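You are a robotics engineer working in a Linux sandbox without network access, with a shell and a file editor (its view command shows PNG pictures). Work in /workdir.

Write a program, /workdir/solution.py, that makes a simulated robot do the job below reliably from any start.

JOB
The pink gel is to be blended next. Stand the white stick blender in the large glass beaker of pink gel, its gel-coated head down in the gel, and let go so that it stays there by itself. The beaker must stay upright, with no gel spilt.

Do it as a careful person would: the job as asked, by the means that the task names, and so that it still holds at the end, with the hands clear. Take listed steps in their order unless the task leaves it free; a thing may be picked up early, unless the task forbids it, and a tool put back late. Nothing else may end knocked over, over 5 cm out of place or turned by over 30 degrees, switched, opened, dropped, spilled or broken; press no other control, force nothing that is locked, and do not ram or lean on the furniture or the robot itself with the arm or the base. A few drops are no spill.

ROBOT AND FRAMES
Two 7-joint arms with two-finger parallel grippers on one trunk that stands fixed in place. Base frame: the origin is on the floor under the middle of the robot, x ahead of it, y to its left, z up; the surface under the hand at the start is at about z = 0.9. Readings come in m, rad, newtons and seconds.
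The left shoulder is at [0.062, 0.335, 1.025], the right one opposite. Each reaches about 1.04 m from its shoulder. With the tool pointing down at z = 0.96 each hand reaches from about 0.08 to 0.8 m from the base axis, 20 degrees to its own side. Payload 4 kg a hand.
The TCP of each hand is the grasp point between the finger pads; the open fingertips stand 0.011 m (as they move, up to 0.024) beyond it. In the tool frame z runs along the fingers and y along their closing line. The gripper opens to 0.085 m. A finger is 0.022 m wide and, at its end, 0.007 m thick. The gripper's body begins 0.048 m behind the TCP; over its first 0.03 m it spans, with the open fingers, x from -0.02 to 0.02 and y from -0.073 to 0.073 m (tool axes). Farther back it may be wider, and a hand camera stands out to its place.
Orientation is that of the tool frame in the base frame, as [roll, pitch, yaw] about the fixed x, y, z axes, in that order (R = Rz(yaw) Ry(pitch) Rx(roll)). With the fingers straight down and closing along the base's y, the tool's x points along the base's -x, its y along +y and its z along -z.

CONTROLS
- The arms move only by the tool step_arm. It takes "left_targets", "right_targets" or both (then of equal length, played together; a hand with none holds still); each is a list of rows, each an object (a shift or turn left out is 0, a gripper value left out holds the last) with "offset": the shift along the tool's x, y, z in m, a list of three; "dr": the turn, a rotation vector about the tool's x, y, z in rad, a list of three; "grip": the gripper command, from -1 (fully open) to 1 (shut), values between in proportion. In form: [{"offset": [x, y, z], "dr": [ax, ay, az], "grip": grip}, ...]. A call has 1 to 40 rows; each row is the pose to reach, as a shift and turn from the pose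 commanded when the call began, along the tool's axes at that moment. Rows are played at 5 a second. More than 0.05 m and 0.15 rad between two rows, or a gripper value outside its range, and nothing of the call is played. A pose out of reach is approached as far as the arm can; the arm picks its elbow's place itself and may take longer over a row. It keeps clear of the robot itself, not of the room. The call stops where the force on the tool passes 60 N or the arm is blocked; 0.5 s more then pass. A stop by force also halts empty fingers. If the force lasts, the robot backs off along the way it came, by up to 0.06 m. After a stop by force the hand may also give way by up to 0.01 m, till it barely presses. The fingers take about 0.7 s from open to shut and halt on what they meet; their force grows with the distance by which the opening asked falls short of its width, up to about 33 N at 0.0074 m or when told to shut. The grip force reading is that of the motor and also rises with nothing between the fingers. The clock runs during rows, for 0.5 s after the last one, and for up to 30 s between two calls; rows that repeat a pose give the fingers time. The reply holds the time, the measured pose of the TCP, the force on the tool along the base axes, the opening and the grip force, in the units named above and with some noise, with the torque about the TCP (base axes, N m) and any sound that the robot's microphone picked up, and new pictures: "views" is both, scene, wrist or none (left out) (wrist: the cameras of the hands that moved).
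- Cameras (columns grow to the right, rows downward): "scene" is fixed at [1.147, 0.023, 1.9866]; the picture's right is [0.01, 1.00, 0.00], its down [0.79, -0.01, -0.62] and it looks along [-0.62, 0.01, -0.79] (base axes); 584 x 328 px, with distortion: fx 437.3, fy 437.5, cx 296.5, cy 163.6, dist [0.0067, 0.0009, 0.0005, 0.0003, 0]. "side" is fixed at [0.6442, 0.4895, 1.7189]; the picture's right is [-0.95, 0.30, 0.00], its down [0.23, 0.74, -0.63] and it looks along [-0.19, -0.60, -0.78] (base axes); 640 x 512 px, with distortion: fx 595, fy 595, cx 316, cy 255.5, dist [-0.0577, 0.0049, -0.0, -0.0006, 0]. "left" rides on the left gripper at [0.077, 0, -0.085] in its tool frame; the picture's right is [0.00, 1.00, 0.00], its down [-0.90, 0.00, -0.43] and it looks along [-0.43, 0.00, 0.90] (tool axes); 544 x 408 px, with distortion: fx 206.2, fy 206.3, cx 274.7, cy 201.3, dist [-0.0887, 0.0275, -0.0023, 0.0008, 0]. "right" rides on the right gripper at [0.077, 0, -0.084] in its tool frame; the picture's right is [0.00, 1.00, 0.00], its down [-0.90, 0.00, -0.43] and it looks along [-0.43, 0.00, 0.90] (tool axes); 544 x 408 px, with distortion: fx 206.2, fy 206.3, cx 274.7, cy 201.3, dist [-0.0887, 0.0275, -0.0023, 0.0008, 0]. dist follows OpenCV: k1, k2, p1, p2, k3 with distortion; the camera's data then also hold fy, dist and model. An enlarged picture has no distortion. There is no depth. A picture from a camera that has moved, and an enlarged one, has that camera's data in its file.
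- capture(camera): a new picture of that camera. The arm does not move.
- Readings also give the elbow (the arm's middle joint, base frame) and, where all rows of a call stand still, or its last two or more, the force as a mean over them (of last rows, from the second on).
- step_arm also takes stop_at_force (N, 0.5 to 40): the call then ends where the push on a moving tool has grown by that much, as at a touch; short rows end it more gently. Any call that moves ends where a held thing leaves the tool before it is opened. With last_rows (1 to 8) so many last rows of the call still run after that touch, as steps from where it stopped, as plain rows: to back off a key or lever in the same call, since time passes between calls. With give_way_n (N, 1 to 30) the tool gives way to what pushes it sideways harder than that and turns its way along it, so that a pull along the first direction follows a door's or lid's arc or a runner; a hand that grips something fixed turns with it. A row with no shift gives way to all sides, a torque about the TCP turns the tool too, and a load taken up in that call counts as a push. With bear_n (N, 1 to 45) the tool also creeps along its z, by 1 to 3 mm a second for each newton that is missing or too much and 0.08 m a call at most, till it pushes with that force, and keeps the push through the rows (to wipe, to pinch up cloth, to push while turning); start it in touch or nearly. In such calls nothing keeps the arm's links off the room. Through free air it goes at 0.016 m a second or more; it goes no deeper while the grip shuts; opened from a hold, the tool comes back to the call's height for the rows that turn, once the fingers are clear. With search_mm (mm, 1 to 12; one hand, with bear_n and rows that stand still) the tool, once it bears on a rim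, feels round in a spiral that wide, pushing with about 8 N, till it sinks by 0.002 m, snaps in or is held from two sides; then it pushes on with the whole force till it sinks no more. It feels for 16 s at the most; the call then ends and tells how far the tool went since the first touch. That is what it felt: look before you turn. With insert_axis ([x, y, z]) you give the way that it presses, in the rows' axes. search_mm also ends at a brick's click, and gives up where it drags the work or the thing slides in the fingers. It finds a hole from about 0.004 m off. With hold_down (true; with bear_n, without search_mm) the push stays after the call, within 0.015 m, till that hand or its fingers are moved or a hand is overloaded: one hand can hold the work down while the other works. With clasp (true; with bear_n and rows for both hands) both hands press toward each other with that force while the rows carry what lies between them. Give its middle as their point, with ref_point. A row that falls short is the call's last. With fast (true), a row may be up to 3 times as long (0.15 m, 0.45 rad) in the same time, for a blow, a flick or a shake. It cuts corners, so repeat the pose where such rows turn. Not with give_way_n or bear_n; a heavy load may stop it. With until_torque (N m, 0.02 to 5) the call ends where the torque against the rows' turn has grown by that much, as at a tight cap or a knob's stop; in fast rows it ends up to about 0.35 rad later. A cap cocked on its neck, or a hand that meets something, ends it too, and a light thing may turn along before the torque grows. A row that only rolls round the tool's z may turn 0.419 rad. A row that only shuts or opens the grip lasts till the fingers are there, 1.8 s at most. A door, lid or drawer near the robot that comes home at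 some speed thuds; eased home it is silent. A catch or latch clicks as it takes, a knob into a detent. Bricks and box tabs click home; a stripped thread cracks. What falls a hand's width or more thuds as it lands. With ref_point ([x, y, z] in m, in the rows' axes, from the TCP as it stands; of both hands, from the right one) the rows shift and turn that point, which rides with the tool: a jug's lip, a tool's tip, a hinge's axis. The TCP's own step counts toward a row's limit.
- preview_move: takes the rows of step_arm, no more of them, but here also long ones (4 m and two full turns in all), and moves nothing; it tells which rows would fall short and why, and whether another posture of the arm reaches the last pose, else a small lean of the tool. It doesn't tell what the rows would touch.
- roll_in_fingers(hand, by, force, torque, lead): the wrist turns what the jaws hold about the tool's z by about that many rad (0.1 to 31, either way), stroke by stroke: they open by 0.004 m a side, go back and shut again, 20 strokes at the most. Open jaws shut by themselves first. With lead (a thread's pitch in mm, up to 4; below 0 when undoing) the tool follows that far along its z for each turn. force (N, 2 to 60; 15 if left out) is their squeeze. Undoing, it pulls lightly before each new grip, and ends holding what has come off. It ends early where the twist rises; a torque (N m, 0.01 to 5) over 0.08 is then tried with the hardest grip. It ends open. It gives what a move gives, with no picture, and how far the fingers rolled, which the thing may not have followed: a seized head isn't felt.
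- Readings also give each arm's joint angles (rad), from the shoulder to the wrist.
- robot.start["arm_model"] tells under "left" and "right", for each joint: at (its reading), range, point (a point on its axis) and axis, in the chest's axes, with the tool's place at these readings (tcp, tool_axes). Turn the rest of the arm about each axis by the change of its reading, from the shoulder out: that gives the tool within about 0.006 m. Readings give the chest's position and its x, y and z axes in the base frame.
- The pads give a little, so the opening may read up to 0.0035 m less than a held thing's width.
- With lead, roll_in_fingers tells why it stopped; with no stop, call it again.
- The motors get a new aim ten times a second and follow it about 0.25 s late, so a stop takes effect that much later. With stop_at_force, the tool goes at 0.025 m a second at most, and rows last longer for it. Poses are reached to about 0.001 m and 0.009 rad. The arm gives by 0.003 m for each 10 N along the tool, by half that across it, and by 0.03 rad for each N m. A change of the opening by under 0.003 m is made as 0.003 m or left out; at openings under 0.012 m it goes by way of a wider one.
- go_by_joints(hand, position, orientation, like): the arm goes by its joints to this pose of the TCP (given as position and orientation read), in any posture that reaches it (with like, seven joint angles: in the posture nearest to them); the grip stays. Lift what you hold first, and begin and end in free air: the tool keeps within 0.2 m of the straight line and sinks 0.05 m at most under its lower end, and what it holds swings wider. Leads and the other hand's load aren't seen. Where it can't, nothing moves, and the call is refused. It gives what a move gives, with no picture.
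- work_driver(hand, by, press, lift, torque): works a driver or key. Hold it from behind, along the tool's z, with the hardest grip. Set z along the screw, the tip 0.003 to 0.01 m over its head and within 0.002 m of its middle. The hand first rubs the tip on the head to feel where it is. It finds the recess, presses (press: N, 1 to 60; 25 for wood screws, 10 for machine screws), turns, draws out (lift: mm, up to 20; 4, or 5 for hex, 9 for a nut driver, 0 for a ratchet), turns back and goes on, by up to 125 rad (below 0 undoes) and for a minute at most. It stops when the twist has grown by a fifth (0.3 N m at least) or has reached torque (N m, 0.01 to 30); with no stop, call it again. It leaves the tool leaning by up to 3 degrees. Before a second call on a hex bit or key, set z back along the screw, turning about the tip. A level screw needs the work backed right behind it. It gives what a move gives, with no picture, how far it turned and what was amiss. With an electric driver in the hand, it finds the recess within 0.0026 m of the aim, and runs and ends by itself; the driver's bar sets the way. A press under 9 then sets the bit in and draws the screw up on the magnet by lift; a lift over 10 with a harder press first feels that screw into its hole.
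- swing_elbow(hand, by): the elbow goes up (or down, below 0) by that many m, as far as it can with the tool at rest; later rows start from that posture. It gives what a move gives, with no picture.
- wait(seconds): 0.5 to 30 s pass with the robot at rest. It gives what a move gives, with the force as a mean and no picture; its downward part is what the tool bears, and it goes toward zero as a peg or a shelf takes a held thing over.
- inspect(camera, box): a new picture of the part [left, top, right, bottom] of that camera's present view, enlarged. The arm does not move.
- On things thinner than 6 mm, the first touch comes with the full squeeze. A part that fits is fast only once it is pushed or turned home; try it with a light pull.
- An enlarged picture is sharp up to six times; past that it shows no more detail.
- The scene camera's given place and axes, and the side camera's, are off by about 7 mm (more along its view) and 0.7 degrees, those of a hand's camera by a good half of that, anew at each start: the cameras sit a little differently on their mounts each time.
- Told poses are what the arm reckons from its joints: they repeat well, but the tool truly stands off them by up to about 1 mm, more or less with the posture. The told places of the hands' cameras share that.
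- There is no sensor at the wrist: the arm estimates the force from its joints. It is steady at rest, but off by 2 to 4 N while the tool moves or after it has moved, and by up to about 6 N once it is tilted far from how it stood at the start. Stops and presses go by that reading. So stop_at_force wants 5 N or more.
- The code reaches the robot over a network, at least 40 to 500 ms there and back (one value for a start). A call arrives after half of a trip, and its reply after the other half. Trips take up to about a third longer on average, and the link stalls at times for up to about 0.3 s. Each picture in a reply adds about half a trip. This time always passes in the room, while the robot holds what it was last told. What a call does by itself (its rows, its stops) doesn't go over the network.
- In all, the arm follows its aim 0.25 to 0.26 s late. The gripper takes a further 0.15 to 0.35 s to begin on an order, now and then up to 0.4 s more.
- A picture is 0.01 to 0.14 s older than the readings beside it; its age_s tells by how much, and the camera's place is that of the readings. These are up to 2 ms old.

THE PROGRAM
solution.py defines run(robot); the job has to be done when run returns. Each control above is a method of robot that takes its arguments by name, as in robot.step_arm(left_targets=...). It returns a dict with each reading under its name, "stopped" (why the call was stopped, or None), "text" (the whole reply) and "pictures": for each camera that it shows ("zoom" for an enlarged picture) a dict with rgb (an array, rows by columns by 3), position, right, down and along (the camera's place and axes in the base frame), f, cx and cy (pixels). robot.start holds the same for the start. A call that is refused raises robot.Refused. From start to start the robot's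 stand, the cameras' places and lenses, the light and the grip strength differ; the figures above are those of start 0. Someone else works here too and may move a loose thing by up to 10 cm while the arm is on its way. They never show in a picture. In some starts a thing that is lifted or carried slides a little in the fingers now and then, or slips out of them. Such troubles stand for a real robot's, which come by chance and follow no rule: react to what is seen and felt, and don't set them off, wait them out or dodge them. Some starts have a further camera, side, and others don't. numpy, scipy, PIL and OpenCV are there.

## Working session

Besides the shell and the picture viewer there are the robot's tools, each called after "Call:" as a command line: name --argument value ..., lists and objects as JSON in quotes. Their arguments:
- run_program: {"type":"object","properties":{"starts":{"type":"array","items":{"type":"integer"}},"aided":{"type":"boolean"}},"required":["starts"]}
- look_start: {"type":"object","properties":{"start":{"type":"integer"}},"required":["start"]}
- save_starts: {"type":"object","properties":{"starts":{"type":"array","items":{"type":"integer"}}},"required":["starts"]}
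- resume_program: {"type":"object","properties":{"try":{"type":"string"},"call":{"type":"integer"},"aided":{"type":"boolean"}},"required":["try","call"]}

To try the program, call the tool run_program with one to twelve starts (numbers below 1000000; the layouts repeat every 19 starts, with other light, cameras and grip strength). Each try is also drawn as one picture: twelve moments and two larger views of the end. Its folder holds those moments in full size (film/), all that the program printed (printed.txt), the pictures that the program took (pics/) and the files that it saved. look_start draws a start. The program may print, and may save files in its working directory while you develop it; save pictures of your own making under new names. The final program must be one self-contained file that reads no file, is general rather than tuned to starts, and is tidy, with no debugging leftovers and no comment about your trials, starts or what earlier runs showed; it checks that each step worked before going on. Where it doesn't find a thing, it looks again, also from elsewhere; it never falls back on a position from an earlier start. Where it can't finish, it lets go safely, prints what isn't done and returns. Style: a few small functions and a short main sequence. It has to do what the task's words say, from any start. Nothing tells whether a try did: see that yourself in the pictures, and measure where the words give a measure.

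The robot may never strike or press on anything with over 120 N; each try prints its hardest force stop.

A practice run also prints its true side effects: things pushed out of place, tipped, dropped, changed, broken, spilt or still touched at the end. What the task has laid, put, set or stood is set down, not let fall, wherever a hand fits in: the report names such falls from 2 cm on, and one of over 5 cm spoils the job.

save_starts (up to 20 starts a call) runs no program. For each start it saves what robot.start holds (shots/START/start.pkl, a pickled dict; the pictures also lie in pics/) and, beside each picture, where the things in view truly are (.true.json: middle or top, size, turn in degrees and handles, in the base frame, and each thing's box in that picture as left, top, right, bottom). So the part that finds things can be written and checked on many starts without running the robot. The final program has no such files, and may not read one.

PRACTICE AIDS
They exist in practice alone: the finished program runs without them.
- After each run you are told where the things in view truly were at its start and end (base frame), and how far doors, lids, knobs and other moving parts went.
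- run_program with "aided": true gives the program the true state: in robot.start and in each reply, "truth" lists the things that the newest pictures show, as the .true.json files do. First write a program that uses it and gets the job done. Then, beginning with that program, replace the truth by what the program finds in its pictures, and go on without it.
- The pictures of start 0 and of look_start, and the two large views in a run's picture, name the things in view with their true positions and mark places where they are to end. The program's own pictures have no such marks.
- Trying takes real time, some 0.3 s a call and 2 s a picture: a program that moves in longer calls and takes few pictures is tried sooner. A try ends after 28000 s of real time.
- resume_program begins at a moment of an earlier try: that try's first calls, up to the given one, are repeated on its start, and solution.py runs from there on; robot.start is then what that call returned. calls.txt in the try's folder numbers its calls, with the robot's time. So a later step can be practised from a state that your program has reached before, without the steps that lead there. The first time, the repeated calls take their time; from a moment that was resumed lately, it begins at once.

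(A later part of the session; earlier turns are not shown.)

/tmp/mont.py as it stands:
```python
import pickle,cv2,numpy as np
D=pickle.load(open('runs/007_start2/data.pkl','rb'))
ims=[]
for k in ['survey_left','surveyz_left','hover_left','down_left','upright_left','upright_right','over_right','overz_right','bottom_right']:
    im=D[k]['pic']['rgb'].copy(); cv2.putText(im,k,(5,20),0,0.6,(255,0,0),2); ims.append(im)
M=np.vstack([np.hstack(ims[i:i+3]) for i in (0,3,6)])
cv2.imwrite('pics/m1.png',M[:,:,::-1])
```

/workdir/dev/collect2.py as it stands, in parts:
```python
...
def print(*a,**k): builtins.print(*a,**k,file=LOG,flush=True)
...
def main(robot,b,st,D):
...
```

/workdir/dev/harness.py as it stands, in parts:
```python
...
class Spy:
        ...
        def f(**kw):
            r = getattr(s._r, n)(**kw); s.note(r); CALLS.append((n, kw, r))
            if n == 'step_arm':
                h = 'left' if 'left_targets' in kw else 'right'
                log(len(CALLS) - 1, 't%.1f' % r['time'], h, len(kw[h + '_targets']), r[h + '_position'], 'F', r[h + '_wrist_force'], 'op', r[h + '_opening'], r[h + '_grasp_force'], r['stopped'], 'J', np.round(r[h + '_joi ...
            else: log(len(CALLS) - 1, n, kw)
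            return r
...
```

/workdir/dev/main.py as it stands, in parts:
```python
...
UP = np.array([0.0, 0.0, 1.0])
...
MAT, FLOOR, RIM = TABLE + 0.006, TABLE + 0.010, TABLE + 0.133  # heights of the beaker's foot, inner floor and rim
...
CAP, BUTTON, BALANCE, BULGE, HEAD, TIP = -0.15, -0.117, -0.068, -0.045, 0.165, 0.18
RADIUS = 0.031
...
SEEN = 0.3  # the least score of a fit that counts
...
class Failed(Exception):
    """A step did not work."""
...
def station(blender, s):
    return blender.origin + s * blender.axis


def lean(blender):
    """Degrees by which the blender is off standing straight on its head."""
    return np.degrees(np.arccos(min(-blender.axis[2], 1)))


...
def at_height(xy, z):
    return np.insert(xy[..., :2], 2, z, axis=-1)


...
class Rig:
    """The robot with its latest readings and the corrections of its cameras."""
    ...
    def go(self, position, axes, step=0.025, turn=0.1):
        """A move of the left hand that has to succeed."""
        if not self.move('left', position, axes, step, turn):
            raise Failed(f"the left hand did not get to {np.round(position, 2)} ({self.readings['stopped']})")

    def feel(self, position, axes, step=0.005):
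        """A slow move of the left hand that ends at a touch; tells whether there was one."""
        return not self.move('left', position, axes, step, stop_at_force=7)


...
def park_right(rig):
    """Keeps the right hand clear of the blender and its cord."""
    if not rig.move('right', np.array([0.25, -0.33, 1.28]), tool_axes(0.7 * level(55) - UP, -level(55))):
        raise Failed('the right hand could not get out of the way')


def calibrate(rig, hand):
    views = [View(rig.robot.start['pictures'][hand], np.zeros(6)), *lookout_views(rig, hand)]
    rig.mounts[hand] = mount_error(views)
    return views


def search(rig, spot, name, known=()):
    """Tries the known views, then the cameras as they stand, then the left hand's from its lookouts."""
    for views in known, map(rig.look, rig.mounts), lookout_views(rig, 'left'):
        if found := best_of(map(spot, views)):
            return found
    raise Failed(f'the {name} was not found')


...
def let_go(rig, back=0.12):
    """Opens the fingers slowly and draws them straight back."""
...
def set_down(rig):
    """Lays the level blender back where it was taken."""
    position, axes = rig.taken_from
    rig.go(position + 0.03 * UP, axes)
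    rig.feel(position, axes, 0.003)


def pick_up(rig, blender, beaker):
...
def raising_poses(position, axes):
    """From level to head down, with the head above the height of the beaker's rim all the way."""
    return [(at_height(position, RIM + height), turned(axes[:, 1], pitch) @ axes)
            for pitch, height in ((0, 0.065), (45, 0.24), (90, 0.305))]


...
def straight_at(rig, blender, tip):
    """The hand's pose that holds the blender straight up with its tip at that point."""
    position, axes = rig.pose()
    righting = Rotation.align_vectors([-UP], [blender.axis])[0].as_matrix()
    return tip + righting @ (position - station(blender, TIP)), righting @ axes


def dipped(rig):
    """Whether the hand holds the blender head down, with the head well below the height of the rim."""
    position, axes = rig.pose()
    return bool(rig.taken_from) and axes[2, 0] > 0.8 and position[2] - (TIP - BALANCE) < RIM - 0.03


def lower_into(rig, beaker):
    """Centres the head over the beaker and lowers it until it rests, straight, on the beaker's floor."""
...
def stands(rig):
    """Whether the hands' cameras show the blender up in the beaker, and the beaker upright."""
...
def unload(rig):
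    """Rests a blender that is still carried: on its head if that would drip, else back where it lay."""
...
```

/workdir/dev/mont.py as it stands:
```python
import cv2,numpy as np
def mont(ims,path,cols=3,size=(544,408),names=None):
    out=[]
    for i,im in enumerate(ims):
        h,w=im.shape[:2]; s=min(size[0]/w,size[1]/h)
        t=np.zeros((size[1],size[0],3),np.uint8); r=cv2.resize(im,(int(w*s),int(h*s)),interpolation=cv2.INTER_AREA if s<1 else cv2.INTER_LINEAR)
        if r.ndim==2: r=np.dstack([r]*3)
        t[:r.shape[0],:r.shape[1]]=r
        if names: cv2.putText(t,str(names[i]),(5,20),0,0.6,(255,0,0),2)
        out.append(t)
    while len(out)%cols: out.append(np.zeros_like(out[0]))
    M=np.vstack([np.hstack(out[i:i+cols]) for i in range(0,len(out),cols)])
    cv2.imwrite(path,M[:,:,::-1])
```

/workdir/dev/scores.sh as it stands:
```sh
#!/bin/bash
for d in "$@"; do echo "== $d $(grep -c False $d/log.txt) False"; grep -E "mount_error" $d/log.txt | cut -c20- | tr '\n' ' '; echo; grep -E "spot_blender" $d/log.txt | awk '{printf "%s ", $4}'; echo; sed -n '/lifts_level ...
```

Call:
run_program --starts '[235,240,259,229,246,215]' --aided true

```text
start 235: the program ran to its end; ended at 78 s after 43 calls; force stops 0; side effects: none; picture: runs/020_start235/film.png
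truly, at the start (base frame, m): stick blender middle [0.394, 0.084, 0.931], turned 171.0 degrees; large glass beaker middle [0.6, -0.006, 0.97], turned 90.0 degrees; blender run button middle [0.376, -0.032, 0.96], slid to -0.0 (shut 0.0, open 0.003); blender speed switch middle [0.383, 0.011, 0.961], slid to 0.0 (shut 0.0, open 0.013); beater disc middle [0.42, 0.251, 0.931], turned to -0.0 degrees (shut 0.0, open 360.0); silicone spatula middle [0.557, -0.071, 0.912], turned 16.0 degrees; silicone mat middle [0.605, 0.014, 0.903], turned 92.0 degrees
truly, at the end (base frame, m): stick blender middle [0.604, 0.005, 1.09], turned -150.0 degrees; large glass beaker middle [0.6, -0.006, 0.97], turned 90.0 degrees; blender speed switch middle [0.589, 0.031, 1.165], slid to -0.0 (shut 0.0, open 0.013); blender run button middle [0.589, 0.03, 1.208], slid to -0.0 (shut 0.0, open 0.003); beater disc middle [0.604, 0.005, 0.922], turned to 0.0 degrees (shut 0.0, open 360.0); silicone mat middle [0.605, 0.014, 0.903], turned 92.0 degrees; silicone spatula middle [0.557, -0.071, 0.912], turned 16.0 degrees; cream jar lid middle [0.735, 0.3, 0.949], turned 100.0 degrees; cream jar middle [0.735, 0.3, 0.926], turned 100.0 degrees; cream jar lid middle [0.66, 0.395, 0.949], turned 160.0 degrees; blender cord middle [0.562, -0.368, 1.053]; cream jar middle [0.66, 0.395, 0.926], turned 160.0 degrees; cream jar lid middle [0.755, 0.425, 0.949], turned 120.0 degrees
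truly, parts that move: blender run button slides from 0 (shut) to 3 (open) mm: -0 at the start, -0 to -0 on the way, -0 at the end; blender speed switch slides from 0 (shut) to 13 (open) mm: 0 at the start, 0 to 0 on the way, -0 at the end; beater disc turns from 0 (shut) to 360 (open) degrees: -0 at the start, -0 to -0 on the way, 0 at the end; digital scale tare button slides from 0 (shut) to 2 (open) mm: -0 at the start, -0 to -0 on the way, -0 at the end
Done: the blender stands in the gel.

start 240: the program ran to its end; ended at 77 s after 43 calls; force stops 0; side effects: none; picture: runs/020_start240/film.png
truly, at the start (base frame, m): stick blender middle [0.394, 0.084, 0.931], turned 171.0 degrees; large glass beaker middle [0.6, -0.006, 0.97], turned 90.0 degrees; blender run button middle [0.376, -0.032, 0.96], slid to -0.0 (shut 0.0, open 0.003); blender speed switch middle [0.383, 0.011, 0.961], slid to 0.0 (shut 0.0, open 0.013); silicone spatula middle [0.557, -0.071, 0.912], turned 16.0 degrees; silicone mat middle [0.605, 0.014, 0.903], turned 92.0 degrees
truly, at the end (base frame, m): stick blender middle [0.6, 0.001, 1.09], turned -151.0 degrees; large glass beaker middle [0.6, -0.006, 0.97], turned 90.0 degrees; blender speed switch middle [0.586, 0.027, 1.165], slid to -0.0 (shut 0.0, open 0.013); blender run button middle [0.586, 0.026, 1.208], slid to -0.0 (shut 0.0, open 0.003); silicone mat middle [0.605, 0.014, 0.903], turned 92.0 degrees; silicone spatula middle [0.557, -0.071, 0.912], turned 16.0 degrees; cream jar lid middle [0.735, 0.3, 0.949], turned 100.0 degrees; cream jar middle [0.735, 0.3, 0.926], turned 100.0 degrees; cream jar lid middle [0.66, 0.395, 0.949], turned 160.0 degrees; blender cord middle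 [0.561, -0.369, 1.052]; cream jar middle [0.66, 0.395, 0.926], turned 160.0 degrees; cream jar lid middle [0.755, 0.425, 0.949], turned 120.0 degrees
truly, parts that move: blender run button slides from 0 (shut) to 3 (open) mm: -0 at the start, -0 to -0 on the way, -0 at the end; blender speed switch slides from 0 (shut) to 13 (open) mm: 0 at the start, 0 to 0 on the way, -0 at the end; digital scale tare button slides from 0 (shut) to 2 (open) mm: -0 at the start, -0 to -0 on the way, -0 at the end
Done: the blender stands in the gel.

start 259: the program ran to its end; ended at 99 s after 64 calls; force stops 0; side effects: none; picture: runs/020_start259/film.png
truly, at the start (base frame, m): stick blender middle [0.394, 0.084, 0.931], turned 171.0 degrees; large glass beaker middle [0.6, -0.006, 0.97], turned 90.0 degrees; blender run button middle [0.376, -0.032, 0.96], slid to -0.0 (shut 0.0, open 0.003); blender speed switch middle [0.383, 0.011, 0.961], slid to 0.0 (shut 0.0, open 0.013); silicone spatula middle [0.557, -0.071, 0.912], turned 16.0 degrees; blender cord middle [0.437, -0.463, 0.908]; silicone mat middle [0.605, 0.014, 0.903], turned 92.0 degrees
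truly, at the end (base frame, m): stick blender middle [0.605, -0.006, 1.09], turned -152.0 degrees; large glass beaker middle [0.6, -0.006, 0.97], turned 90.0 degrees; blender speed switch middle [0.591, 0.02, 1.165], slid to -0.0 (shut 0.0, open 0.013); blender run button middle [0.591, 0.019, 1.208], slid to -0.0 (shut 0.0, open 0.003); silicone mat middle [0.605, 0.014, 0.903], turned 92.0 degrees; silicone spatula middle [0.557, -0.071, 0.912], turned 16.0 degrees; cream jar lid middle [0.735, 0.3, 0.949], turned 100.0 degrees; cream jar middle [0.735, 0.3, 0.926], turned 100.0 degrees; cream jar lid middle [0.66, 0.395, 0.949], turned 160.0 degrees; blender cord middle [0.563, -0.373, 1.051]; cream jar middle [0.66, 0.395, 0.926], turned 160.0 degrees; cream jar lid middle [0.755, 0.425, 0.949], turned 120.0 degrees
truly, parts that move: blender run button slides from 0 (shut) to 3 (open) mm: -0 at the start, -0 to -0 on the way, -0 at the end; blender speed switch slides from 0 (shut) to 13 (open) mm: 0 at the start, 0 to 0 on the way, -0 at the end; digital scale tare button slides from 0 (shut) to 2 (open) mm: -0 at the start, -0 to -0 on the way, -0 at the end
Setback: the blender slipped out of the fingers.
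Done: the blender stands in the gel.

start 229: the program ran to its end; ended at 90 s after 43 calls; force stops 0; side effects: none; picture: runs/020_start229/film.png
truly, at the start (base frame, m): stick blender middle [0.394, 0.084, 0.931], turned 171.0 degrees; large glass beaker middle [0.6, -0.006, 0.97], turned 90.0 degrees; blender run button middle [0.376, -0.032, 0.96], slid to -0.0 (shut 0.0, open 0.003); beater disc middle [0.42, 0.251, 0.931], turned to -0.0 degrees (shut 0.0, open 360.0); blender speed switch middle [0.383, 0.011, 0.961], slid to 0.0 (shut 0.0, open 0.013); silicone spatula middle [0.557, -0.071, 0.912], turned 16.0 degrees; blender cord middle [0.437, -0.463, 0.908]
truly, at the end (base frame, m): stick blender middle [0.602, 0.003, 1.09], turned -150.0 degrees; large glass beaker middle [0.6, -0.006, 0.97], turned 90.0 degrees; blender speed switch middle [0.587, 0.029, 1.165], slid to -0.0 (shut 0.0, open 0.013); blender run button middle [0.588, 0.028, 1.208], slid to -0.0 (shut 0.0, open 0.003); beater disc middle [0.602, 0.003, 0.922], turned to -0.0 degrees (shut 0.0, open 360.0); silicone mat middle [0.605, 0.014, 0.903], turned 92.0 degrees; silicone spatula middle [0.557, -0.071, 0.912], turned 16.0 degrees; cream jar lid middle [0.735, 0.3, 0.949], turned 100.0 degrees; cream jar middle [0.735, 0.3, 0.926], turned 100.0 degrees; cream jar lid middle [0.66, 0.395, 0.949], turned 160.0 degrees; blender cord middle [0.562, -0.368, 1.052]; cream jar middle [0.66, 0.395, 0.926], turned 160.0 degrees; cream jar lid middle [0.755, 0.425, 0.949], turned 120.0 degrees
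truly, parts that move: blender run button slides from 0 (shut) to 3 (open) mm: -0 at the start, -0 to -0 on the way, -0 at the end; beater disc turns from 0 (shut) to 360 (open) degrees: -0 at the start, -0 to -0 on the way, -0 at the end; blender speed switch slides from 0 (shut) to 13 (open) mm: 0 at the start, 0 to 0 on the way, -0 at the end; digital scale tare button slides from 0 (shut) to 2 (open) mm: -0 at the start, -0 to -0 on the way, -0 at the end
Done: the blender stands in the gel.

start 246: the program ran to its end; ended at 74 s after 43 calls; force stops 0; side effects: none; picture: runs/020_start246/film.png
truly, at the start (base frame, m): stick blender middle [0.394, 0.034, 0.931], turned 171.0 degrees; large glass beaker middle [0.6, -0.056, 0.97], turned 90.0 degrees; blender run button middle [0.376, -0.082, 0.96], slid to -0.0 (shut 0.0, open 0.003); blender speed switch middle [0.383, -0.039, 0.961], slid to 0.0 (shut 0.0, open 0.013); beater disc middle [0.42, 0.201, 0.931], turned to -0.0 degrees (shut 0.0, open 360.0); silicone spatula middle [0.557, -0.121, 0.912], turned 16.0 degrees; silicone mat middle [0.605, -0.036, 0.903], turned 92.0 degrees
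truly, at the end (base frame, m): stick blender middle [0.602, -0.051, 1.09], turned -150.0 degrees; large glass beaker middle [0.6, -0.056, 0.97], turned 90.0 degrees; blender speed switch middle [0.587, -0.025, 1.165], slid to -0.0 (shut 0.0, open 0.013); blender run button middle [0.588, -0.026, 1.208], slid to -0.0 (shut 0.0, open 0.003); beater disc middle [0.602, -0.051, 0.922], turned to 0.0 degrees (shut 0.0, open 360.0); silicone mat middle [0.605, -0.036, 0.903], turned 92.0 degrees; silicone spatula middle [0.557, -0.121, 0.912], turned 16.0 degrees; cream jar lid middle [0.735, 0.25, 0.949], turned 100.0 degrees; cream jar middle [0.735, 0.25, 0.926], turned 100.0 degrees; cream jar lid middle [0.66, 0.345, 0.949], turned 160.0 degrees; blender cord middle [0.562, -0.421, 1.052]; cream jar middle [0.66, 0.345, 0.926], turned 160.0 degrees; cream jar lid middle [0.755, 0.375, 0.949], turned 120.0 degrees
truly, parts that move: blender run button slides from 0 (shut) to 3 (open) mm: -0 at the start, -0 to -0 on the way, -0 at the end; blender speed switch slides from 0 (shut) to 13 (open) mm: 0 at the start, 0 to 0 on the way, -0 at the end; beater disc turns from 0 (shut) to 360 (open) degrees: -0 at the start, -0 to -0 on the way, 0 at the end; digital scale tare button slides from 0 (shut) to 2 (open) mm: -0 at the start, -0 to -0 on the way, -0 at the end
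Done: the blender stands in the gel.

start 215: the program ran to its end; ended at 90 s after 43 calls; force stops 0; side effects: none; picture: runs/020_start215/film.png
truly, at the start (base frame, m): stick blender middle [0.444, 0.084, 0.931], turned 171.0 degrees; large glass beaker middle [0.65, -0.006, 0.97], turned 90.0 degrees; blender run button middle [0.426, -0.032, 0.96], slid to -0.0 (shut 0.0, open 0.003); blender speed switch middle [0.433, 0.011, 0.961], slid to 0.0 (shut 0.0, open 0.013); silicone spatula middle [0.607, -0.071, 0.912], turned 16.0 degrees
truly, at the end (base frame, m): stick blender middle [0.653, 0.002, 1.09], turned -150.0 degrees; large glass beaker middle [0.65, -0.006, 0.97], turned 90.0 degrees; blender speed switch middle [0.638, 0.029, 1.165], slid to -0.0 (shut 0.0, open 0.013); blender run button middle [0.638, 0.028, 1.208], slid to -0.0 (shut 0.0, open 0.003); silicone mat middle [0.655, 0.014, 0.903], turned 92.0 degrees; silicone spatula middle [0.607, -0.071, 0.912], turned 16.0 degrees; cream jar lid middle [0.785, 0.3, 0.949], turned 100.0 degrees; cream jar middle [0.785, 0.3, 0.926], turned 100.0 degrees; cream jar lid middle [0.71, 0.395, 0.949], turned 160.0 degrees; cream jar middle [0.71, 0.395, 0.926], turned 160.0 degrees; blender cord middle [0.612, -0.369, 1.052]; cream jar lid middle [0.805, 0.425, 0.949], turned 120.0 degrees
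truly, parts that move: blender run button slides from 0 (shut) to 3 (open) mm: -0 at the start, -0 to -0 on the way, -0 at the end; blender speed switch slides from 0 (shut) to 13 (open) mm: 0 at the start, 0 to 0 on the way, -0 at the end; digital scale tare button slides from 0 (shut) to 2 (open) mm: -0 at the start, -0 to -0 on the way, -0 at the end
Done: the blender stands in the gel.
```

```bash
cd /workdir && dev/scores.sh runs/020_start{235,259,229,215}; grep -E "left the tool|button_roll" runs/020_start259/log.txt | cut -c1-150
```

```text
== runs/020_start235 0 False
([-1.5, 6.2, -9.1], array([-0.1 ,  0.17,  0.22])) ([2.4, 0.3, -3.1], array([-0.07, -0.1 , -0.32])) 
0.48 0.49  0.44 0.58 
in_fingers score 0.55 lean 0.6 e [-0.9, -2.4, 2.8] errang 0.6 TRUEhold [-0.9, 0.2, -4.0] swing 0.3 tip [0.6028, 0.003, 1.089]
in_fingers score 0.53 lean 0.5 e [-0.4, -2.0, 2.5] errang 0.5 TRUEhold [-0.5, 0.7, -4.2] swing 0.3 tip [0.6048, 0.003, 1.056]
in_fingers score 0.47 lean 1.0 e [-1.4, 3.2, 3.0] errang 1.0 TRUEhold [0.4, 0.2, -4.6] swing 0.6 tip [0.603, 0.004, 0.911]
in_beaker score 0.51 lean 0.9 e [-2.1, 0.4, 0.0] errang 0.9
 0.58 [1.1, -0.2]  0.56 [2.9, 2.2]  0.57 [1.1, -0.4]  0.54 [3.5, 2.7]  0.54 [1.0, -2.4]  0.58 [3.4, 2.2]  0.36 [8.8, -8.6]  0.55 [1.1, -2.2] 
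== runs/020_start259 0 False
([1.0, 2.3, -3.4], array([-0.12, -0.02, -0.1 ])) ([-0.3, -0.2, 10.3], array([0.06, 0.03, 0.59])) 
0.44 0.48  0.46 0.58 0.50 0.36 0.53 0.50 0.57 
in_fingers score 0.45 lean 85.5 e [3.3, -3.9, -26.5] errang 5.1 TRUEhold [-1.0, -0.2, -3.9] swing -0.5 tip [0.4328, 0.2633, 0.9628]
in_fingers score 0.55 lean 0.5 e [2.3, 0.5, 3.3] errang 0.3 TRUEhold [-5.3, 0.8, -4.1] swing -0.5 tip [0.5942, 0.001, 1.086]
in_fingers score 0.55 lean 0.2 e [1.4, 0.5, 2.1] errang 0.4 TRUEhold [-4.6, 0.1, -4.6] swing -0.3 tip [0.6, -0.0008, 1.055]
in_fingers score 0.56 lean 1.5 e [-0.8, 2.2, 2.7] errang 0.6 TRUEhold [-11.1, -0.1, -3.9] swing 1.2 tip [0.6056, -0.0064, 0.9111]
in_beaker score 0.47 lean 0.9 e [-1.6, -0.4, 0.0] errang 0.9
 0.36 [6.7, 7.9]  0.59 [-1.4, -2.9]  0.36 [1.2, 2.0]  0.50 [0.7, 2.1]  0.58 [0.2, -2.4]  0.55 [0.9, -0.2]  0.57 [-0.4, -2.2]  0.54 [1.1, 0.3]  0.55 [-0.3, -2.2]  0.57 [2.6, 1.4]  0.50 [1.9, -1.9]  0.55 [-1.2, -3.0] 
== runs/020_start229 0 False
([4.9, -0.7, 1.3], array([0.03, 0.11, 0.24])) ([-2.0, 4.7, -3.0], array([ 0.22,  0.51, -0.  ])) 
0.52 0.55  0.50 0.59 
in_fingers score 0.47 lean 0.6 e [-0.2, -4.1, 3.5] errang 0.3 TRUEhold [0.0, -1.3, -5.4] swing 0.7 tip [0.6018, 0.0042, 1.091]
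in_fingers score 0.48 lean 0.2 e [0.9, -3.3, 3.1] errang 0.2 TRUEhold [-0.1, -0.7, -4.7] swing 0.3 tip [0.602, 0.002, 1.055]
in_fingers score 0.50 lean 0.2 e [-0.4, -1.6, 3.3] errang 0.2 TRUEhold [-1.1, -1.1, -4.2] swing 0.1 tip [0.602, 0.003, 0.91]
in_beaker score 0.45 lean 0.7 e [-1.8, -3.1, 0.0] errang 0.7
 0.56 [1.5, -3.3]  0.54 [2.6, -1.8]  0.55 [0.6, -3.6]  0.52 [2.3, -0.7]  0.54 [0.5, -4.4]  0.56 [3.9, 0.3]  0.31 [6.2, -11.5]  0.54 [0.5, -4.0] 
== runs/020_start215 0 False
([2.5, 3.5, -0.2], array([ 0.63, -0.29, -0.12])) ([-0.2, -1.2, 1.9], array([ 0.03, -0.35,  0.4 ])) 
0.43 0.44  0.48 0.55 
in_fingers score 0.57 lean 0.3 e [3.1, -1.3, 2.4] errang 0.5 TRUEhold [-1.0, -0.0, -5.3] swing -0.0 tip [0.6452, 0.0022, 1.091]
in_fingers score 0.56 lean 0.2 e [3.0, -2.9, 3.7] errang 0.4 TRUEhold [-1.4, -0.4, -4.7] swing -0.4 tip [0.6502, 0.002, 1.055]
in_fingers score 0.48 lean 0.6 e [1.2, -0.3, 3.9] errang 0.6 TRUEhold [-1.0, 0.2, -5.2] swing -0.2 tip [0.653, 0.003, 0.911]
in_beaker score 0.49 lean 0.9 e [-2.4, -1.6, -0.0] errang 0.9
 0.58 [1.8, -3.1]  0.57 [3.4, -1.1]  0.59 [2.7, -2.5]  0.54 [4.5, -0.5]  0.57 [2.2, -3.4]  0.58 [4.2, 0.3]  0.42 [4.3, -4.8]  0.58 [2.4, -3.4] 
     > button_roll 0.0 roll true 0 at [0.394, 0.084, 0.931]
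23 t40.3 left 6 [0.3841, 0.0161, 1.0492] F [-0.7, 2.0, -0.3] op 0.0452 0.1 stopped in row 4 (left hand): the held thing left the tool; the commanded p
     > button_roll 0.0 roll true 0 at [0.4, 0.086, 0.931]
```

```bash
cd /workdir && cp dev/main.py solution.py && (python3 -m pyflakes solution.py 2>&1 | head -3); awk 'length>120' solution.py; sed -n '/^# -* steps/,$p' solution.py
```

```text
python3.13: No module named pyflakes
# ---------------------------------------------------------------- steps

def lookout_views(rig, hand):
    mirror = 1 if hand == 'left' else -1
    for x, y, z, turn in LOOKOUTS:
        rig.move(hand, np.array([x, mirror * y, z]), tool_axes(-UP, -level(mirror * turn)))
        yield rig.look(hand)


def park_right(rig):
    """Keeps the right hand clear of the blender and its cord."""
    if not rig.move('right', np.array([0.25, -0.33, 1.28]), tool_axes(0.7 * level(55) - UP, -level(55))):
        raise Failed('the right hand could not get out of the way')


def calibrate(rig, hand):
    views = [View(rig.robot.start['pictures'][hand], np.zeros(6)), *lookout_views(rig, hand)]
    rig.mounts[hand] = mount_error(views)
    return views


def search(rig, spot, name, known=()):
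    """Tries the known views, then the cameras as they stand, then the left hand's from its lookouts."""
    for views in known, map(rig.look, rig.mounts), lookout_views(rig, 'left'):
        if found := best_of(map(spot, views)):
            return found
    raise Failed(f'the {name} was not found')


def survey(rig, blender):
    """Looks at the lying blender from right above until it is where the hand expected it."""
    for _ in range(5):
        rig.go(station(blender, BALANCE) + 0.17 * UP, tool_axes(-UP, -blender.axis), 0.04, 0.13)
        view = rig.look('left')
        expected, blender = blender, search(rig, spot_blender, 'blender', [view])
        if all(norm(station(blender, s) - station(expected, s)) < 0.015 for s in (BALANCE, TIP)):
            return blender, view
    raise Failed('the blender does not lie still')


def find_button(rig, blender, view):
    """The blender's roll, seen from above or else from either side; None if the button is underneath."""
    position, axes = rig.pose()
    roll = button_roll(view, blender)
    for side in (0.18, -0.18, 0) if roll is None else ():
        rig.move('left', position + side * axes[:, 1], axes)
        roll = button_roll(rig.look('left'), blender) if roll is None else roll
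    return roll


def close_on(rig, blender, position, axes):
    """Puts the open fingers round the blender and shuts them, unless it has moved or is touched on the way."""
    for back in (0.06, 0):
        if rig.feel(position - back * axes[:, 2], axes) or not still_there(rig.look('left'), blender):
            return False
    rig.play('left', [{'grip': SQUEEZE}] * 6)
    return 0.055 < rig.readings['left_opening'] < 0.069


def let_go(rig, back=0.12):
    """Opens the fingers slowly and draws them straight back."""
    rig.taken_from = None
    grip = 1 - 2 * rig.readings['left_opening'] / 0.085
    rig.play('left', [{'grip': g} for g in np.linspace(max(grip, OPEN), OPEN, 6).tolist() + [OPEN] * 2])
    position, axes = rig.pose()
    rig.go(position - back * axes[:, 2], axes, 0.015)


def roll_controls_up(rig, blender, roll, beaker):
    """Rolls the blender a stroke along the table, toward where its switch and button are clear of the pads."""
    grip, aside = station(blender, BULGE), np.sign(roll) * np.cross(blender.axis, UP)
    cramped = norm((beaker.origin - grip)[:2]) < 0.17
    first, last = (0 if cramped and (beaker.origin - grip) @ aside * side > 0 else 22 * side for side in (1, -1))
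    before, after = (turned(blender.axis, np.sign(roll) * a) @ tool_axes(-UP, -blender.axis) for a in (first, last))
    rig.go(grip - 0.08 * before[:, 2], before)
    if close_on(rig, blender, grip - 0.004 * before[:, 2], before):
        rig.move('left', grip - RADIUS * np.radians(first - last) * aside - 0.004 * after[:, 2], after, turn=0.05)
    let_go(rig, 0.07)


def lifts_level(rig, position, axes):
    """Lifts the gripped blender a little and tells whether it hangs level and deep enough in the fingers."""
    rig.taken_from = position, axes
    rig.go(position + 0.03 * UP, axes, 0.008)
    held = in_fingers(rig.look('left'), HANDLE_EDGES, *rig.pose(), play=0.002)
    return abs(station(held, CAP)[2] - BITE - rig.pose()[0][2]) < 0.009


def set_down(rig):
    """Lays the level blender back where it was taken."""
    position, axes = rig.taken_from
    rig.go(position + 0.03 * UP, axes)
    rig.feel(position, axes, 0.003)


def pick_up(rig, blender, beaker):
    for _ in range(8):
        blender, view = survey(rig, blender)
        roll = find_button(rig, blender, view)
        if roll is not None and 62 < abs(roll) < 118:
            roll_controls_up(rig, blender, roll, beaker)
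            continue
        position, axes = station(blender, BALANCE) - BITE * UP, tool_axes(-UP, -blender.axis)
        if close_on(rig, blender, position, axes):
            if lifts_level(rig, position, axes):
                return
            set_down(rig)
        let_go(rig)
    raise Failed('the blender could not be gripped well')


def raising_poses(position, axes):
    """From level to head down, with the head above the height of the beaker's rim all the way."""
    return [(at_height(position, RIM + height), turned(axes[:, 1], pitch) @ axes)
            for pitch, height in ((0, 0.065), (45, 0.24), (90, 0.305))]


def watch(rig, beaker, edges):
    """The beaker and the held blender, seen by the right hand's camera, from elsewhere if it has to be."""
    for heading in (45, 35, 55):
        toward = level(heading)
        rig.move('right', at_height(beaker.origin - 0.34 * toward, 1.3), tool_axes(1.2 * toward - UP, -toward))
        position, axes = rig.pose()
        view = rig.look('right')
        if seen := spot_beaker(view):
            view = rig.zoom('right', view, [seen.origin, position + 0.11 * UP, position - 0.25 * axes[:, 0]])
            blender = in_fingers(view, edges, position, axes)
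            if blender.score > SEEN:
                return spot_beaker(view) or seen, blender
    raise Failed('the beaker and the held blender were not both seen')


def straight_at(rig, blender, tip):
    """The hand's pose that holds the blender straight up with its tip at that point."""
    position, axes = rig.pose()
    righting = Rotation.align_vectors([-UP], [blender.axis])[0].as_matrix()
    return tip + righting @ (position - station(blender, TIP)), righting @ axes


def dipped(rig):
    """Whether the hand holds the blender head down, with the head well below the height of the rim."""
    position, axes = rig.pose()
    return bool(rig.taken_from) and axes[2, 0] > 0.8 and position[2] - (TIP - BALANCE) < RIM - 0.03


def lower_into(rig, beaker):
    """Centres the head over the beaker and lowers it until it rests, straight, on the beaker's floor."""
    rig.go(at_height(beaker.origin, rig.pose()[0][2]), tool_axes(level(-60), UP))
    touched = False
    for leeway in np.linspace(1, 2.4, 12):
        beaker, blender = watch(rig, beaker, BODY_EDGES if dipped(rig) else BLENDER_EDGES)
        tip = station(blender, TIP)
        off = norm((tip - beaker.origin)[:2])
        if touched and tip[2] < FLOOR + 0.006 * leeway and off < 0.015 and lean(blender) < 1.4 * leeway:
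            return
        if off > (0.015 if dipped(rig) else 0.003 * leeway) or tip[2] > RIM + 0.035:
            if tip[2] < RIM + 0.015:
                rig.feel(*straight_at(rig, blender, at_height(tip, RIM + 0.025)))
            else:
                rig.go(*straight_at(rig, blender, at_height(beaker.origin, RIM + 0.025)), 0.015, 0.05)
            touched = False
        else:
            touched = (rig.feel(*straight_at(rig, blender, at_height(beaker.origin, FLOOR + 0.012)))
                       or rig.feel(rig.pose()[0] - 0.024 * UP, rig.pose()[1], 0.002))
    raise Failed("the head did not come to rest on the beaker's floor")


def stands(rig):
    """Whether the hands' cameras show the blender up in the beaker, and the beaker upright."""
    views = [rig.look('left'), rig.look('right')]
    beaker = best_of(map(spot_beaker, views))
    if not beaker:
        return False
    blender = in_beaker(views, beaker)
    return blender.score > SEEN and lean(blender) < 25 and norm((station(blender, TIP) - beaker.origin)[:2]) < 0.02


def unload(rig):
    """Rests a blender that is still carried: on its head if that would drip, else back where it lay."""
    position, axes = rig.pose()
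    if dipped(rig):
        rig.feel(at_height(position, FLOOR + TIP - BALANCE - 0.02), axes, 0.002)
    elif rig.taken_from:
        poses = [pose for pose in raising_poses(*rig.taken_from) if pose[1][2, 2] < axes[2, 2] + 0.3]
        rig.feel(at_height(position, poses[-1][0][2]), axes)
        park_right(rig)
        for pose in reversed(poses):
            rig.go(*pose)
        set_down(rig)


def attempt(rig, known):
    """One go at the job, from and to empty hands; tells whether it is done."""
    try:
        beaker = search(rig, spot_beaker, 'beaker', known)
        pick_up(rig, search(rig, spot_blender, 'blender', known), beaker)
        for pose in raising_poses(*rig.taken_from):
            rig.go(*pose)
        lower_into(rig, beaker)
    except (Failed, rig.robot.Refused) as why:
        print(f'Setback: {why}.')
        unload(rig)
    placed = dipped(rig)
    if rig.readings['left_opening'] < 0.08:
        let_go(rig)
    done = placed and stands(rig)
    park_right(rig)
    return done


def run(robot):
    rig = Rig(robot)
    try:
        calibrate(rig, 'right')
        park_right(rig)
        if attempt(rig, calibrate(rig, 'left')) or any(attempt(rig, ()) for _ in range(4)):
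            return print('Done: the blender stands in the gel.')
    except (Failed, robot.Refused) as why:
        print(f'Stopped: {why}.')
    print('Not done: the blender does not stand in the beaker.')
```

```bash
cd /workdir && python3 - <<'EOF'
s = open('dev/main.py').read()
def rep(a, b):
    global s
    assert s.count(a) == 1, a
    s = s.replace(a, b)
rep('''    """Whether the hand holds the blender head down, with the head well below the height of the rim."""
    position, axes = rig.pose()
    return bool(rig.taken_from) and axes[2, 0] > 0.8 and''', '''    """Whether the left hand is where it holds the blender head down and well below the height of the rim."""
    position, axes = rig.pose()
    return axes[2, 0] > 0.8 and''')
a = s.index("        if touched and tip[2] < FLOOR"); b = s.index('''    raise Failed("the head did not come''')
s = s[:a] + '''        inside = dipped(rig) and off < RADIUS
        if inside and touched and tip[2] < FLOOR + 0.006 * leeway and lean(blender) < 1.4 * leeway:
            return
        if inside or (off < 0.003 * leeway and tip[2] < RIM + 0.035):
            touched = (rig.feel(*straight_at(rig, blender, at_height(beaker.origin, FLOOR + 0.012)))
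                       or rig.feel(rig.pose()[0] - 0.024 * UP, rig.pose()[1], 0.002))
        elif tip[2] < RIM + 0.015:
            rig.feel(*straight_at(rig, blender, at_height(tip, RIM + 0.025)))
        else:
            rig.go(*straight_at(rig, blender, at_height(beaker.origin, RIM + 0.025)), 0.015, 0.05)
''' + s[b:]
rep("    return blender.score > SEEN and lean(blender) < 25 and norm((station(blender, TIP) - beaker.origin)[:2]) < 0.02",
    "    off = norm((station(blender, TIP) - beaker.origin)[:2])\n    return blender.score > SEEN and lean(blender) < 25 and off < RADIUS")
i = s.index('def unload(rig):')
s = s[:i] + '''def unload(rig):
    """Rests the carried blender: on its head if that would drip, else back where it lay."""
    position, axes = rig.pose()
    if dipped(rig):
        rig.feel(at_height(position, FLOOR + TIP - BALANCE - 0.02), axes, 0.002)
        return
    poses = [pose for pose in raising_poses(*rig.taken_from) if pose[1][2, 2] < axes[2, 2] + 0.3]
    rig.feel(at_height(position, poses[-1][0][2]), axes)
    park_right(rig)
    for pose in reversed(poses):
        rig.go(*pose)
    set_down(rig)


def attempt(rig, known):
    """One go at the job, from and to empty hands; tells whether the blender was left on its head."""
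    park_right(rig)
    try:
        beaker = search(rig, spot_beaker, 'beaker', known)
        pick_up(rig, search(rig, spot_blender, 'blender', known), beaker)
        for pose in raising_poses(*rig.taken_from):
            rig.go(*pose)
        lower_into(rig, beaker)
    except (Failed, rig.robot.Refused) as why:
        print(f'Setback: {why}.')
        if rig.taken_from:
            unload(rig)
    placed = dipped(rig)
    if rig.readings['left_opening'] < 0.08:
        let_go(rig)
    return placed


def run(robot):
    rig, done = Rig(robot), False
    try:
        calibrate(rig, 'right')
        park_right(rig)
        known = calibrate(rig, 'left')
        placed = attempt(rig, known) or any(attempt(rig, ()) for _ in range(4))
        done = placed and stands(rig)
        park_right(rig)
    except (Failed, robot.Refused) as why:
        print(f'Stopped: {why}.')
    print('Done: the blender stands in the gel.' if done else 'Not done: the blender is not standing in the beaker.')
'''
open('dev/main.py', 'w').write(s)
EOF
cp dev/main.py solution.py; awk 'length>120' solution.py; python3 -c "import solution" && wc -l solution.py && md5sum solution.py
```

```text
543 solution.py
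4283669039392b75961ca8a44902dc3b  solution.py
```

Call:
run_program --starts '[1001,1002,1003,1004,1005,1006]'

```text
start 1001: the program ran to its end; ended at 96 s after 57 calls; force stops 0; side effects: none; picture: runs/021_start1001/film.png
truly, at the start (base frame, m): stick blender middle [0.394, 0.034, 0.931], turned 171.0 degrees; large glass beaker middle [0.6, -0.056, 0.97], turned 90.0 degrees; blender run button middle [0.376, -0.082, 0.96], slid to -0.0 (shut 0.0, open 0.003); blender speed switch middle [0.383, -0.039, 0.961], slid to 0.0 (shut 0.0, open 0.013); beater disc middle [0.42, 0.201, 0.931], turned to -0.0 degrees (shut 0.0, open 360.0); silicone spatula middle [0.557, -0.121, 0.912], turned 16.0 degrees; silicone mat middle [0.605, -0.036, 0.903], turned 92.0 degrees
truly, at the end (base frame, m): stick blender middle [0.601, -0.05, 1.09], turned -150.0 degrees; large glass beaker middle [0.6, -0.056, 0.97], turned 90.0 degrees; blender speed switch middle [0.586, -0.024, 1.165], slid to -0.0 (shut 0.0, open 0.013); blender run button middle [0.587, -0.025, 1.208], slid to -0.0 (shut 0.0, open 0.003); silicone mat middle [0.605, -0.036, 0.903], turned 92.0 degrees; silicone spatula middle [0.557, -0.121, 0.912], turned 16.0 degrees; cream jar lid middle [0.735, 0.25, 0.949], turned 100.0 degrees; cream jar middle [0.735, 0.25, 0.926], turned 100.0 degrees; cream jar lid middle [0.66, 0.345, 0.949], turned 160.0 degrees; blender cord middle [0.561, -0.42, 1.052]; cream jar middle [0.66, 0.345, 0.926], turned 160.0 degrees; cream jar lid middle [0.755, 0.375, 0.949], turned 120.0 degrees
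truly, parts that move: blender run button slides from 0 (shut) to 3 (open) mm: -0 at the start, -0 to -0 on the way, -0 at the end; blender speed switch slides from 0 (shut) to 13 (open) mm: 0 at the start, 0 to 0 on the way, -0 at the end; beater disc turns from 0 (shut) to 360 (open) degrees: -0 at the start, -0.2 to -0 on the way, -0.1 at the end; digital scale tare button slides from 0 (shut) to 2 (open) mm: -0 at the start, -0 to -0 on the way, -0 at the end
Done: the blender stands in the gel.

start 1002: the program ran to its end; ended at 86 s after 48 calls; force stops 0; side effects: none; picture: runs/021_start1002/film.png
truly, at the start (base frame, m): stick blender middle [0.394, 0.084, 0.931], turned 171.0 degrees; large glass beaker middle [0.6, -0.006, 0.97], turned 90.0 degrees; blender run button middle [0.376, -0.032, 0.96], slid to -0.0 (shut 0.0, open 0.003); beater disc middle [0.42, 0.251, 0.931], turned to -0.0 degrees (shut 0.0, open 360.0); blender speed switch middle [0.383, 0.011, 0.961], slid to 0.0 (shut 0.0, open 0.013); silicone spatula middle [0.557, -0.071, 0.912], turned 16.0 degrees; blender cord middle [0.436, -0.463, 0.908]
truly, at the end (base frame, m): stick blender middle [0.604, -0.001, 1.09], turned -151.0 degrees; large glass beaker middle [0.6, -0.006, 0.97], turned 90.0 degrees; blender speed switch middle [0.589, 0.025, 1.165], slid to -0.0 (shut 0.0, open 0.013); blender run button middle [0.59, 0.024, 1.208], slid to -0.0 (shut 0.0, open 0.003); beater disc middle [0.604, -0.001, 0.922], turned to 0.0 degrees (shut 0.0, open 360.0); silicone mat middle [0.605, 0.014, 0.903], turned 92.0 degrees; silicone spatula middle [0.557, -0.071, 0.912], turned 16.0 degrees; cream jar lid middle [0.735, 0.3, 0.949], turned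 100.0 degrees; cream jar middle [0.735, 0.3, 0.926], turned 100.0 degrees; cream jar lid middle [0.66, 0.395, 0.949], turned 160.0 degrees; blender cord middle [0.563, -0.371, 1.052]; cream jar middle [0.66, 0.395, 0.926], turned 160.0 degrees; cream jar lid middle [0.755, 0.425, 0.949], turned 120.0 degrees
truly, parts that move: blender run button slides from 0 (shut) to 3 (open) mm: -0 at the start, -0 to -0 on the way, -0 at the end; beater disc turns from 0 (shut) to 360 (open) degrees: -0 at the start, -0 to -0 on the way, 0 at the end; blender speed switch slides from 0 (shut) to 13 (open) mm: 0 at the start, 0 to 0 on the way, -0 at the end; digital scale tare button slides from 0 (shut) to 2 (open) mm: -0 at the start, -0 to -0 on the way, -0 at the end
Done: the blender stands in the gel.

start 1003: the program ran to its end; ended at 84 s after 44 calls; force stops 0; side effects: none; picture: runs/021_start1003/film.png
truly, at the start (base frame, m): stick blender middle [0.394, 0.034, 0.931], turned 171.0 degrees; large glass beaker middle [0.6, -0.056, 0.97], turned 90.0 degrees; blender run button middle [0.376, -0.082, 0.96], slid to -0.0 (shut 0.0, open 0.003); blender speed switch middle [0.383, -0.039, 0.961], slid to 0.0 (shut 0.0, open 0.013); beater disc middle [0.42, 0.201, 0.931], turned to -0.0 degrees (shut 0.0, open 360.0); silicone spatula middle [0.557, -0.121, 0.912], turned 16.0 degrees
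truly, at the end (base frame, m): stick blender middle [0.602, -0.05, 1.09], turned -150.0 degrees; large glass beaker middle [0.6, -0.056, 0.97], turned 90.0 degrees; blender speed switch middle [0.587, -0.024, 1.165], slid to -0.0 (shut 0.0, open 0.013); blender run button middle [0.587, -0.025, 1.208], slid to -0.0 (shut 0.0, open 0.003); silicone mat middle [0.605, -0.036, 0.903], turned 92.0 degrees; silicone spatula middle [0.557, -0.121, 0.912], turned 16.0 degrees; cream jar lid middle [0.735, 0.25, 0.949], turned 100.0 degrees; cream jar middle [0.735, 0.25, 0.926], turned 100.0 degrees; cream jar lid middle [0.66, 0.345, 0.949], turned 160.0 degrees; cream jar middle [0.66, 0.345, 0.926], turned 160.0 degrees; blender cord middle [0.562, -0.42, 1.052]; cream jar lid middle [0.755, 0.375, 0.949], turned 120.0 degrees
truly, parts that move: blender run button slides from 0 (shut) to 3 (open) mm: -0 at the start, -0 to -0 on the way, -0 at the end; blender speed switch slides from 0 (shut) to 13 (open) mm: 0 at the start, 0 to 0 on the way, -0 at the end; beater disc turns from 0 (shut) to 360 (open) degrees: -0 at the start, -0 to -0 on the way, 0 at the end; digital scale tare button slides from 0 (shut) to 2 (open) mm: -0 at the start, -0 to -0 on the way, -0 at the end
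Done: the blender stands in the gel.

start 1004: the program ran to its end; ended at 75 s after 44 calls; force stops 0; side effects: none; picture: runs/021_start1004/film.png
truly, at the start (base frame, m): stick blender middle [0.394, 0.084, 0.931], turned 171.0 degrees; large glass beaker middle [0.6, -0.006, 0.97], turned 90.0 degrees; blender run button middle [0.376, -0.032, 0.96], slid to -0.0 (shut 0.0, open 0.003); blender speed switch middle [0.383, 0.011, 0.961], slid to 0.0 (shut 0.0, open 0.013); beater disc middle [0.42, 0.251, 0.931], turned to -0.0 degrees (shut 0.0, open 360.0); silicone spatula middle [0.557, -0.071, 0.912], turned 16.0 degrees
truly, at the end (base frame, m): stick blender middle [0.602, 0.003, 1.09], turned -150.0 degrees; large glass beaker middle [0.6, -0.006, 0.97], turned 90.0 degrees; blender speed switch middle [0.587, 0.029, 1.165], slid to -0.0 (shut 0.0, open 0.013); blender run button middle [0.588, 0.029, 1.208], slid to -0.0 (shut 0.0, open 0.003); silicone mat middle [0.605, 0.014, 0.903], turned 92.0 degrees; silicone spatula middle [0.557, -0.071, 0.912], turned 16.0 degrees; cream jar lid middle [0.735, 0.3, 0.949], turned 100.0 degrees; cream jar middle [0.735, 0.3, 0.926], turned 100.0 degrees; cream jar lid middle [0.66, 0.395, 0.949], turned 160.0 degrees; blender cord middle [0.561, -0.368, 1.053]; cream jar middle [0.66, 0.395, 0.926], turned 160.0 degrees; cream jar lid middle [0.755, 0.425, 0.949], turned 120.0 degrees
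truly, parts that move: blender run button slides from 0 (shut) to 3 (open) mm: -0 at the start, -0 to -0 on the way, -0 at the end; blender speed switch slides from 0 (shut) to 13 (open) mm: 0 at the start, 0 to 0 on the way, -0 at the end; beater disc turns from 0 (shut) to 360 (open) degrees: -0 at the start, -0 to -0 on the way, -0 at the end; digital scale tare button slides from 0 (shut) to 2 (open) mm: -0 at the start, -0 to -0 on the way, -0 at the end
Done: the blender stands in the gel.

start 1005: the program ran to its end; ended at 93 s after 48 calls; force stops 0; side effects: none; picture: runs/021_start1005/film.png
truly, at the start (base frame, m): stick blender middle [0.394, 0.034, 0.931], turned 171.0 degrees; large glass beaker middle [0.6, -0.056, 0.97], turned 90.0 degrees; blender run button middle [0.376, -0.082, 0.96], slid to -0.0 (shut 0.0, open 0.003); blender speed switch middle [0.383, -0.039, 0.961], slid to 0.0 (shut 0.0, open 0.013); beater disc middle [0.42, 0.201, 0.931], turned to -0.0 degrees (shut 0.0, open 360.0); silicone spatula middle [0.557, -0.121, 0.912], turned 16.0 degrees; silicone mat middle [0.605, -0.036, 0.903], turned 92.0 degrees
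truly, at the end (base frame, m): stick blender middle [0.605, -0.053, 1.09], turned -151.0 degrees; large glass beaker middle [0.6, -0.056, 0.97], turned 90.0 degrees; blender speed switch middle [0.59, -0.026, 1.165], slid to -0.0 (shut 0.0, open 0.013); blender run button middle [0.591, -0.027, 1.208], slid to -0.0 (shut 0.0, open 0.003); beater disc middle [0.605, -0.053, 0.922], turned to 0.0 degrees (shut 0.0, open 360.0); silicone mat middle [0.605, -0.036, 0.903], turned 92.0 degrees; silicone spatula middle [0.557, -0.121, 0.912], turned 16.0 degrees; cream jar lid middle [0.735, 0.25, 0.949], turned 100.0 degrees; cream jar middle [0.735, 0.25, 0.926], turned 100.0 degrees; cream jar lid middle [0.66, 0.345, 0.949], turned 160.0 degrees; cream jar middle [0.66, 0.345, 0.926], turned 160.0 degrees; blender cord middle [0.563, -0.422, 1.052]; cream jar lid middle [0.755, 0.375, 0.949], turned 120.0 degrees
truly, parts that move: blender run button slides from 0 (shut) to 3 (open) mm: -0 at the start, -0 to -0 on the way, -0 at the end; blender speed switch slides from 0 (shut) to 13 (open) mm: 0 at the start, 0 to 0 on the way, -0 at the end; beater disc turns from 0 (shut) to 360 (open) degrees: -0 at the start, -0 to -0 on the way, 0 at the end; digital scale tare button slides from 0 (shut) to 2 (open) mm: -0 at the start, -0 to -0 on the way, -0 at the end
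Done: the blender stands in the gel.

start 1006: the program ran to its end; ended at 76 s after 44 calls; force stops 0; side effects: none; picture: runs/021_start1006/film.png
truly, at the start (base frame, m): stick blender middle [0.394, 0.034, 0.931], turned 171.0 degrees; large glass beaker middle [0.6, -0.056, 0.97], turned 90.0 degrees; blender run button middle [0.376, -0.082, 0.96], slid to -0.0 (shut 0.0, open 0.003); blender speed switch middle [0.383, -0.039, 0.961], slid to 0.0 (shut 0.0, open 0.013); silicone spatula middle [0.557, -0.121, 0.912], turned 16.0 degrees; silicone mat middle [0.605, -0.036, 0.903], turned 92.0 degrees
truly, at the end (base frame, m): stick blender middle [0.601, -0.049, 1.09], turned -150.0 degrees; large glass beaker middle [0.6, -0.056, 0.97], turned 90.0 degrees; blender speed switch middle [0.586, -0.023, 1.165], slid to -0.0 (shut 0.0, open 0.013); blender run button middle [0.586, -0.024, 1.208], slid to -0.0 (shut 0.0, open 0.003); silicone mat middle [0.605, -0.036, 0.903], turned 92.0 degrees; silicone spatula middle [0.557, -0.121, 0.912], turned 16.0 degrees; cream jar lid middle [0.735, 0.25, 0.949], turned 100.0 degrees; cream jar middle [0.735, 0.25, 0.926], turned 100.0 degrees; cream jar lid middle [0.66, 0.345, 0.949], turned 160.0 degrees; blender cord middle [0.561, -0.42, 1.052]; cream jar middle [0.66, 0.345, 0.926], turned 160.0 degrees; cream jar lid middle [0.755, 0.375, 0.949], turned 120.0 degrees
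truly, parts that move: blender run button slides from 0 (shut) to 3 (open) mm: -0 at the start, -0 to -0 on the way, -0 at the end; blender speed switch slides from 0 (shut) to 13 (open) mm: 0 at the start, 0 to 0 on the way, -0 at the end; digital scale tare button slides from 0 (shut) to 2 (open) mm: -0 at the start, -0 to -0 on the way, -0 at the end
Done: the blender stands in the gel.
```

```bash
cd /workdir && sed -n '14,40p' runs/021_start1001/calls.txt | tr '\n' ';'; echo; ls runs/021_start1001/pics | grep -v json | tr '\n' ' '; python3 - <<'EOF'
import sys,glob; sys.path.insert(0,'/workdir/dev')
from mont import *
fs=[f for f in sorted(glob.glob('/workdir/runs/021_start1001/pics/*left*.png'))][4:12]
mont([cv2.imread(f)[:,:,::-1] for f in fs],'/workdir/pics/m1.png',cols=4,size=(360,270),names=[f.split('/')[-1][:3] for f in fs])
EOF
```

```text
14 21.4 s step_arm;15 26.4 s step_arm;16 26.5 s capture;17 32.6 s step_arm;18 32.7 s capture;19 35.9 s step_arm;20 36.0 s capture;21 38.6 s step_arm;22 40.0 s step_arm;23 40.1 s capture;24 41.0 s step_arm;25 42.8 s step_arm;26 45.4 s step_arm;27 47.7 s step_arm;28 48.5 s step_arm;29 48.6 s capture;30 54.4 s step_arm;31 54.5 s capture;32 57.7 s step_arm;33 57.8 s capture;34 60.3 s step_arm;35 61.7 s step_arm;36 61.8 s capture;37 63.8 s step_arm;38 66.0 s step_arm;39 68.3 s step_arm;40 71.4 s step_arm;
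000_left.png 000_right.png 000_scene.png 000_side.png 002_right.png 004_right.png 007_right.png 011_left.png 013_left.png 016_left.png 020_left.png 023_left.png 025_left.png 029_left.png 036_left.png 039_left.png 041_left.png 045_left.png 053_right.png 054_zoom.png 057_right.png 058_zoom.png 063_right.png 064_zoom.png 068_left.png 069_right.png 
```

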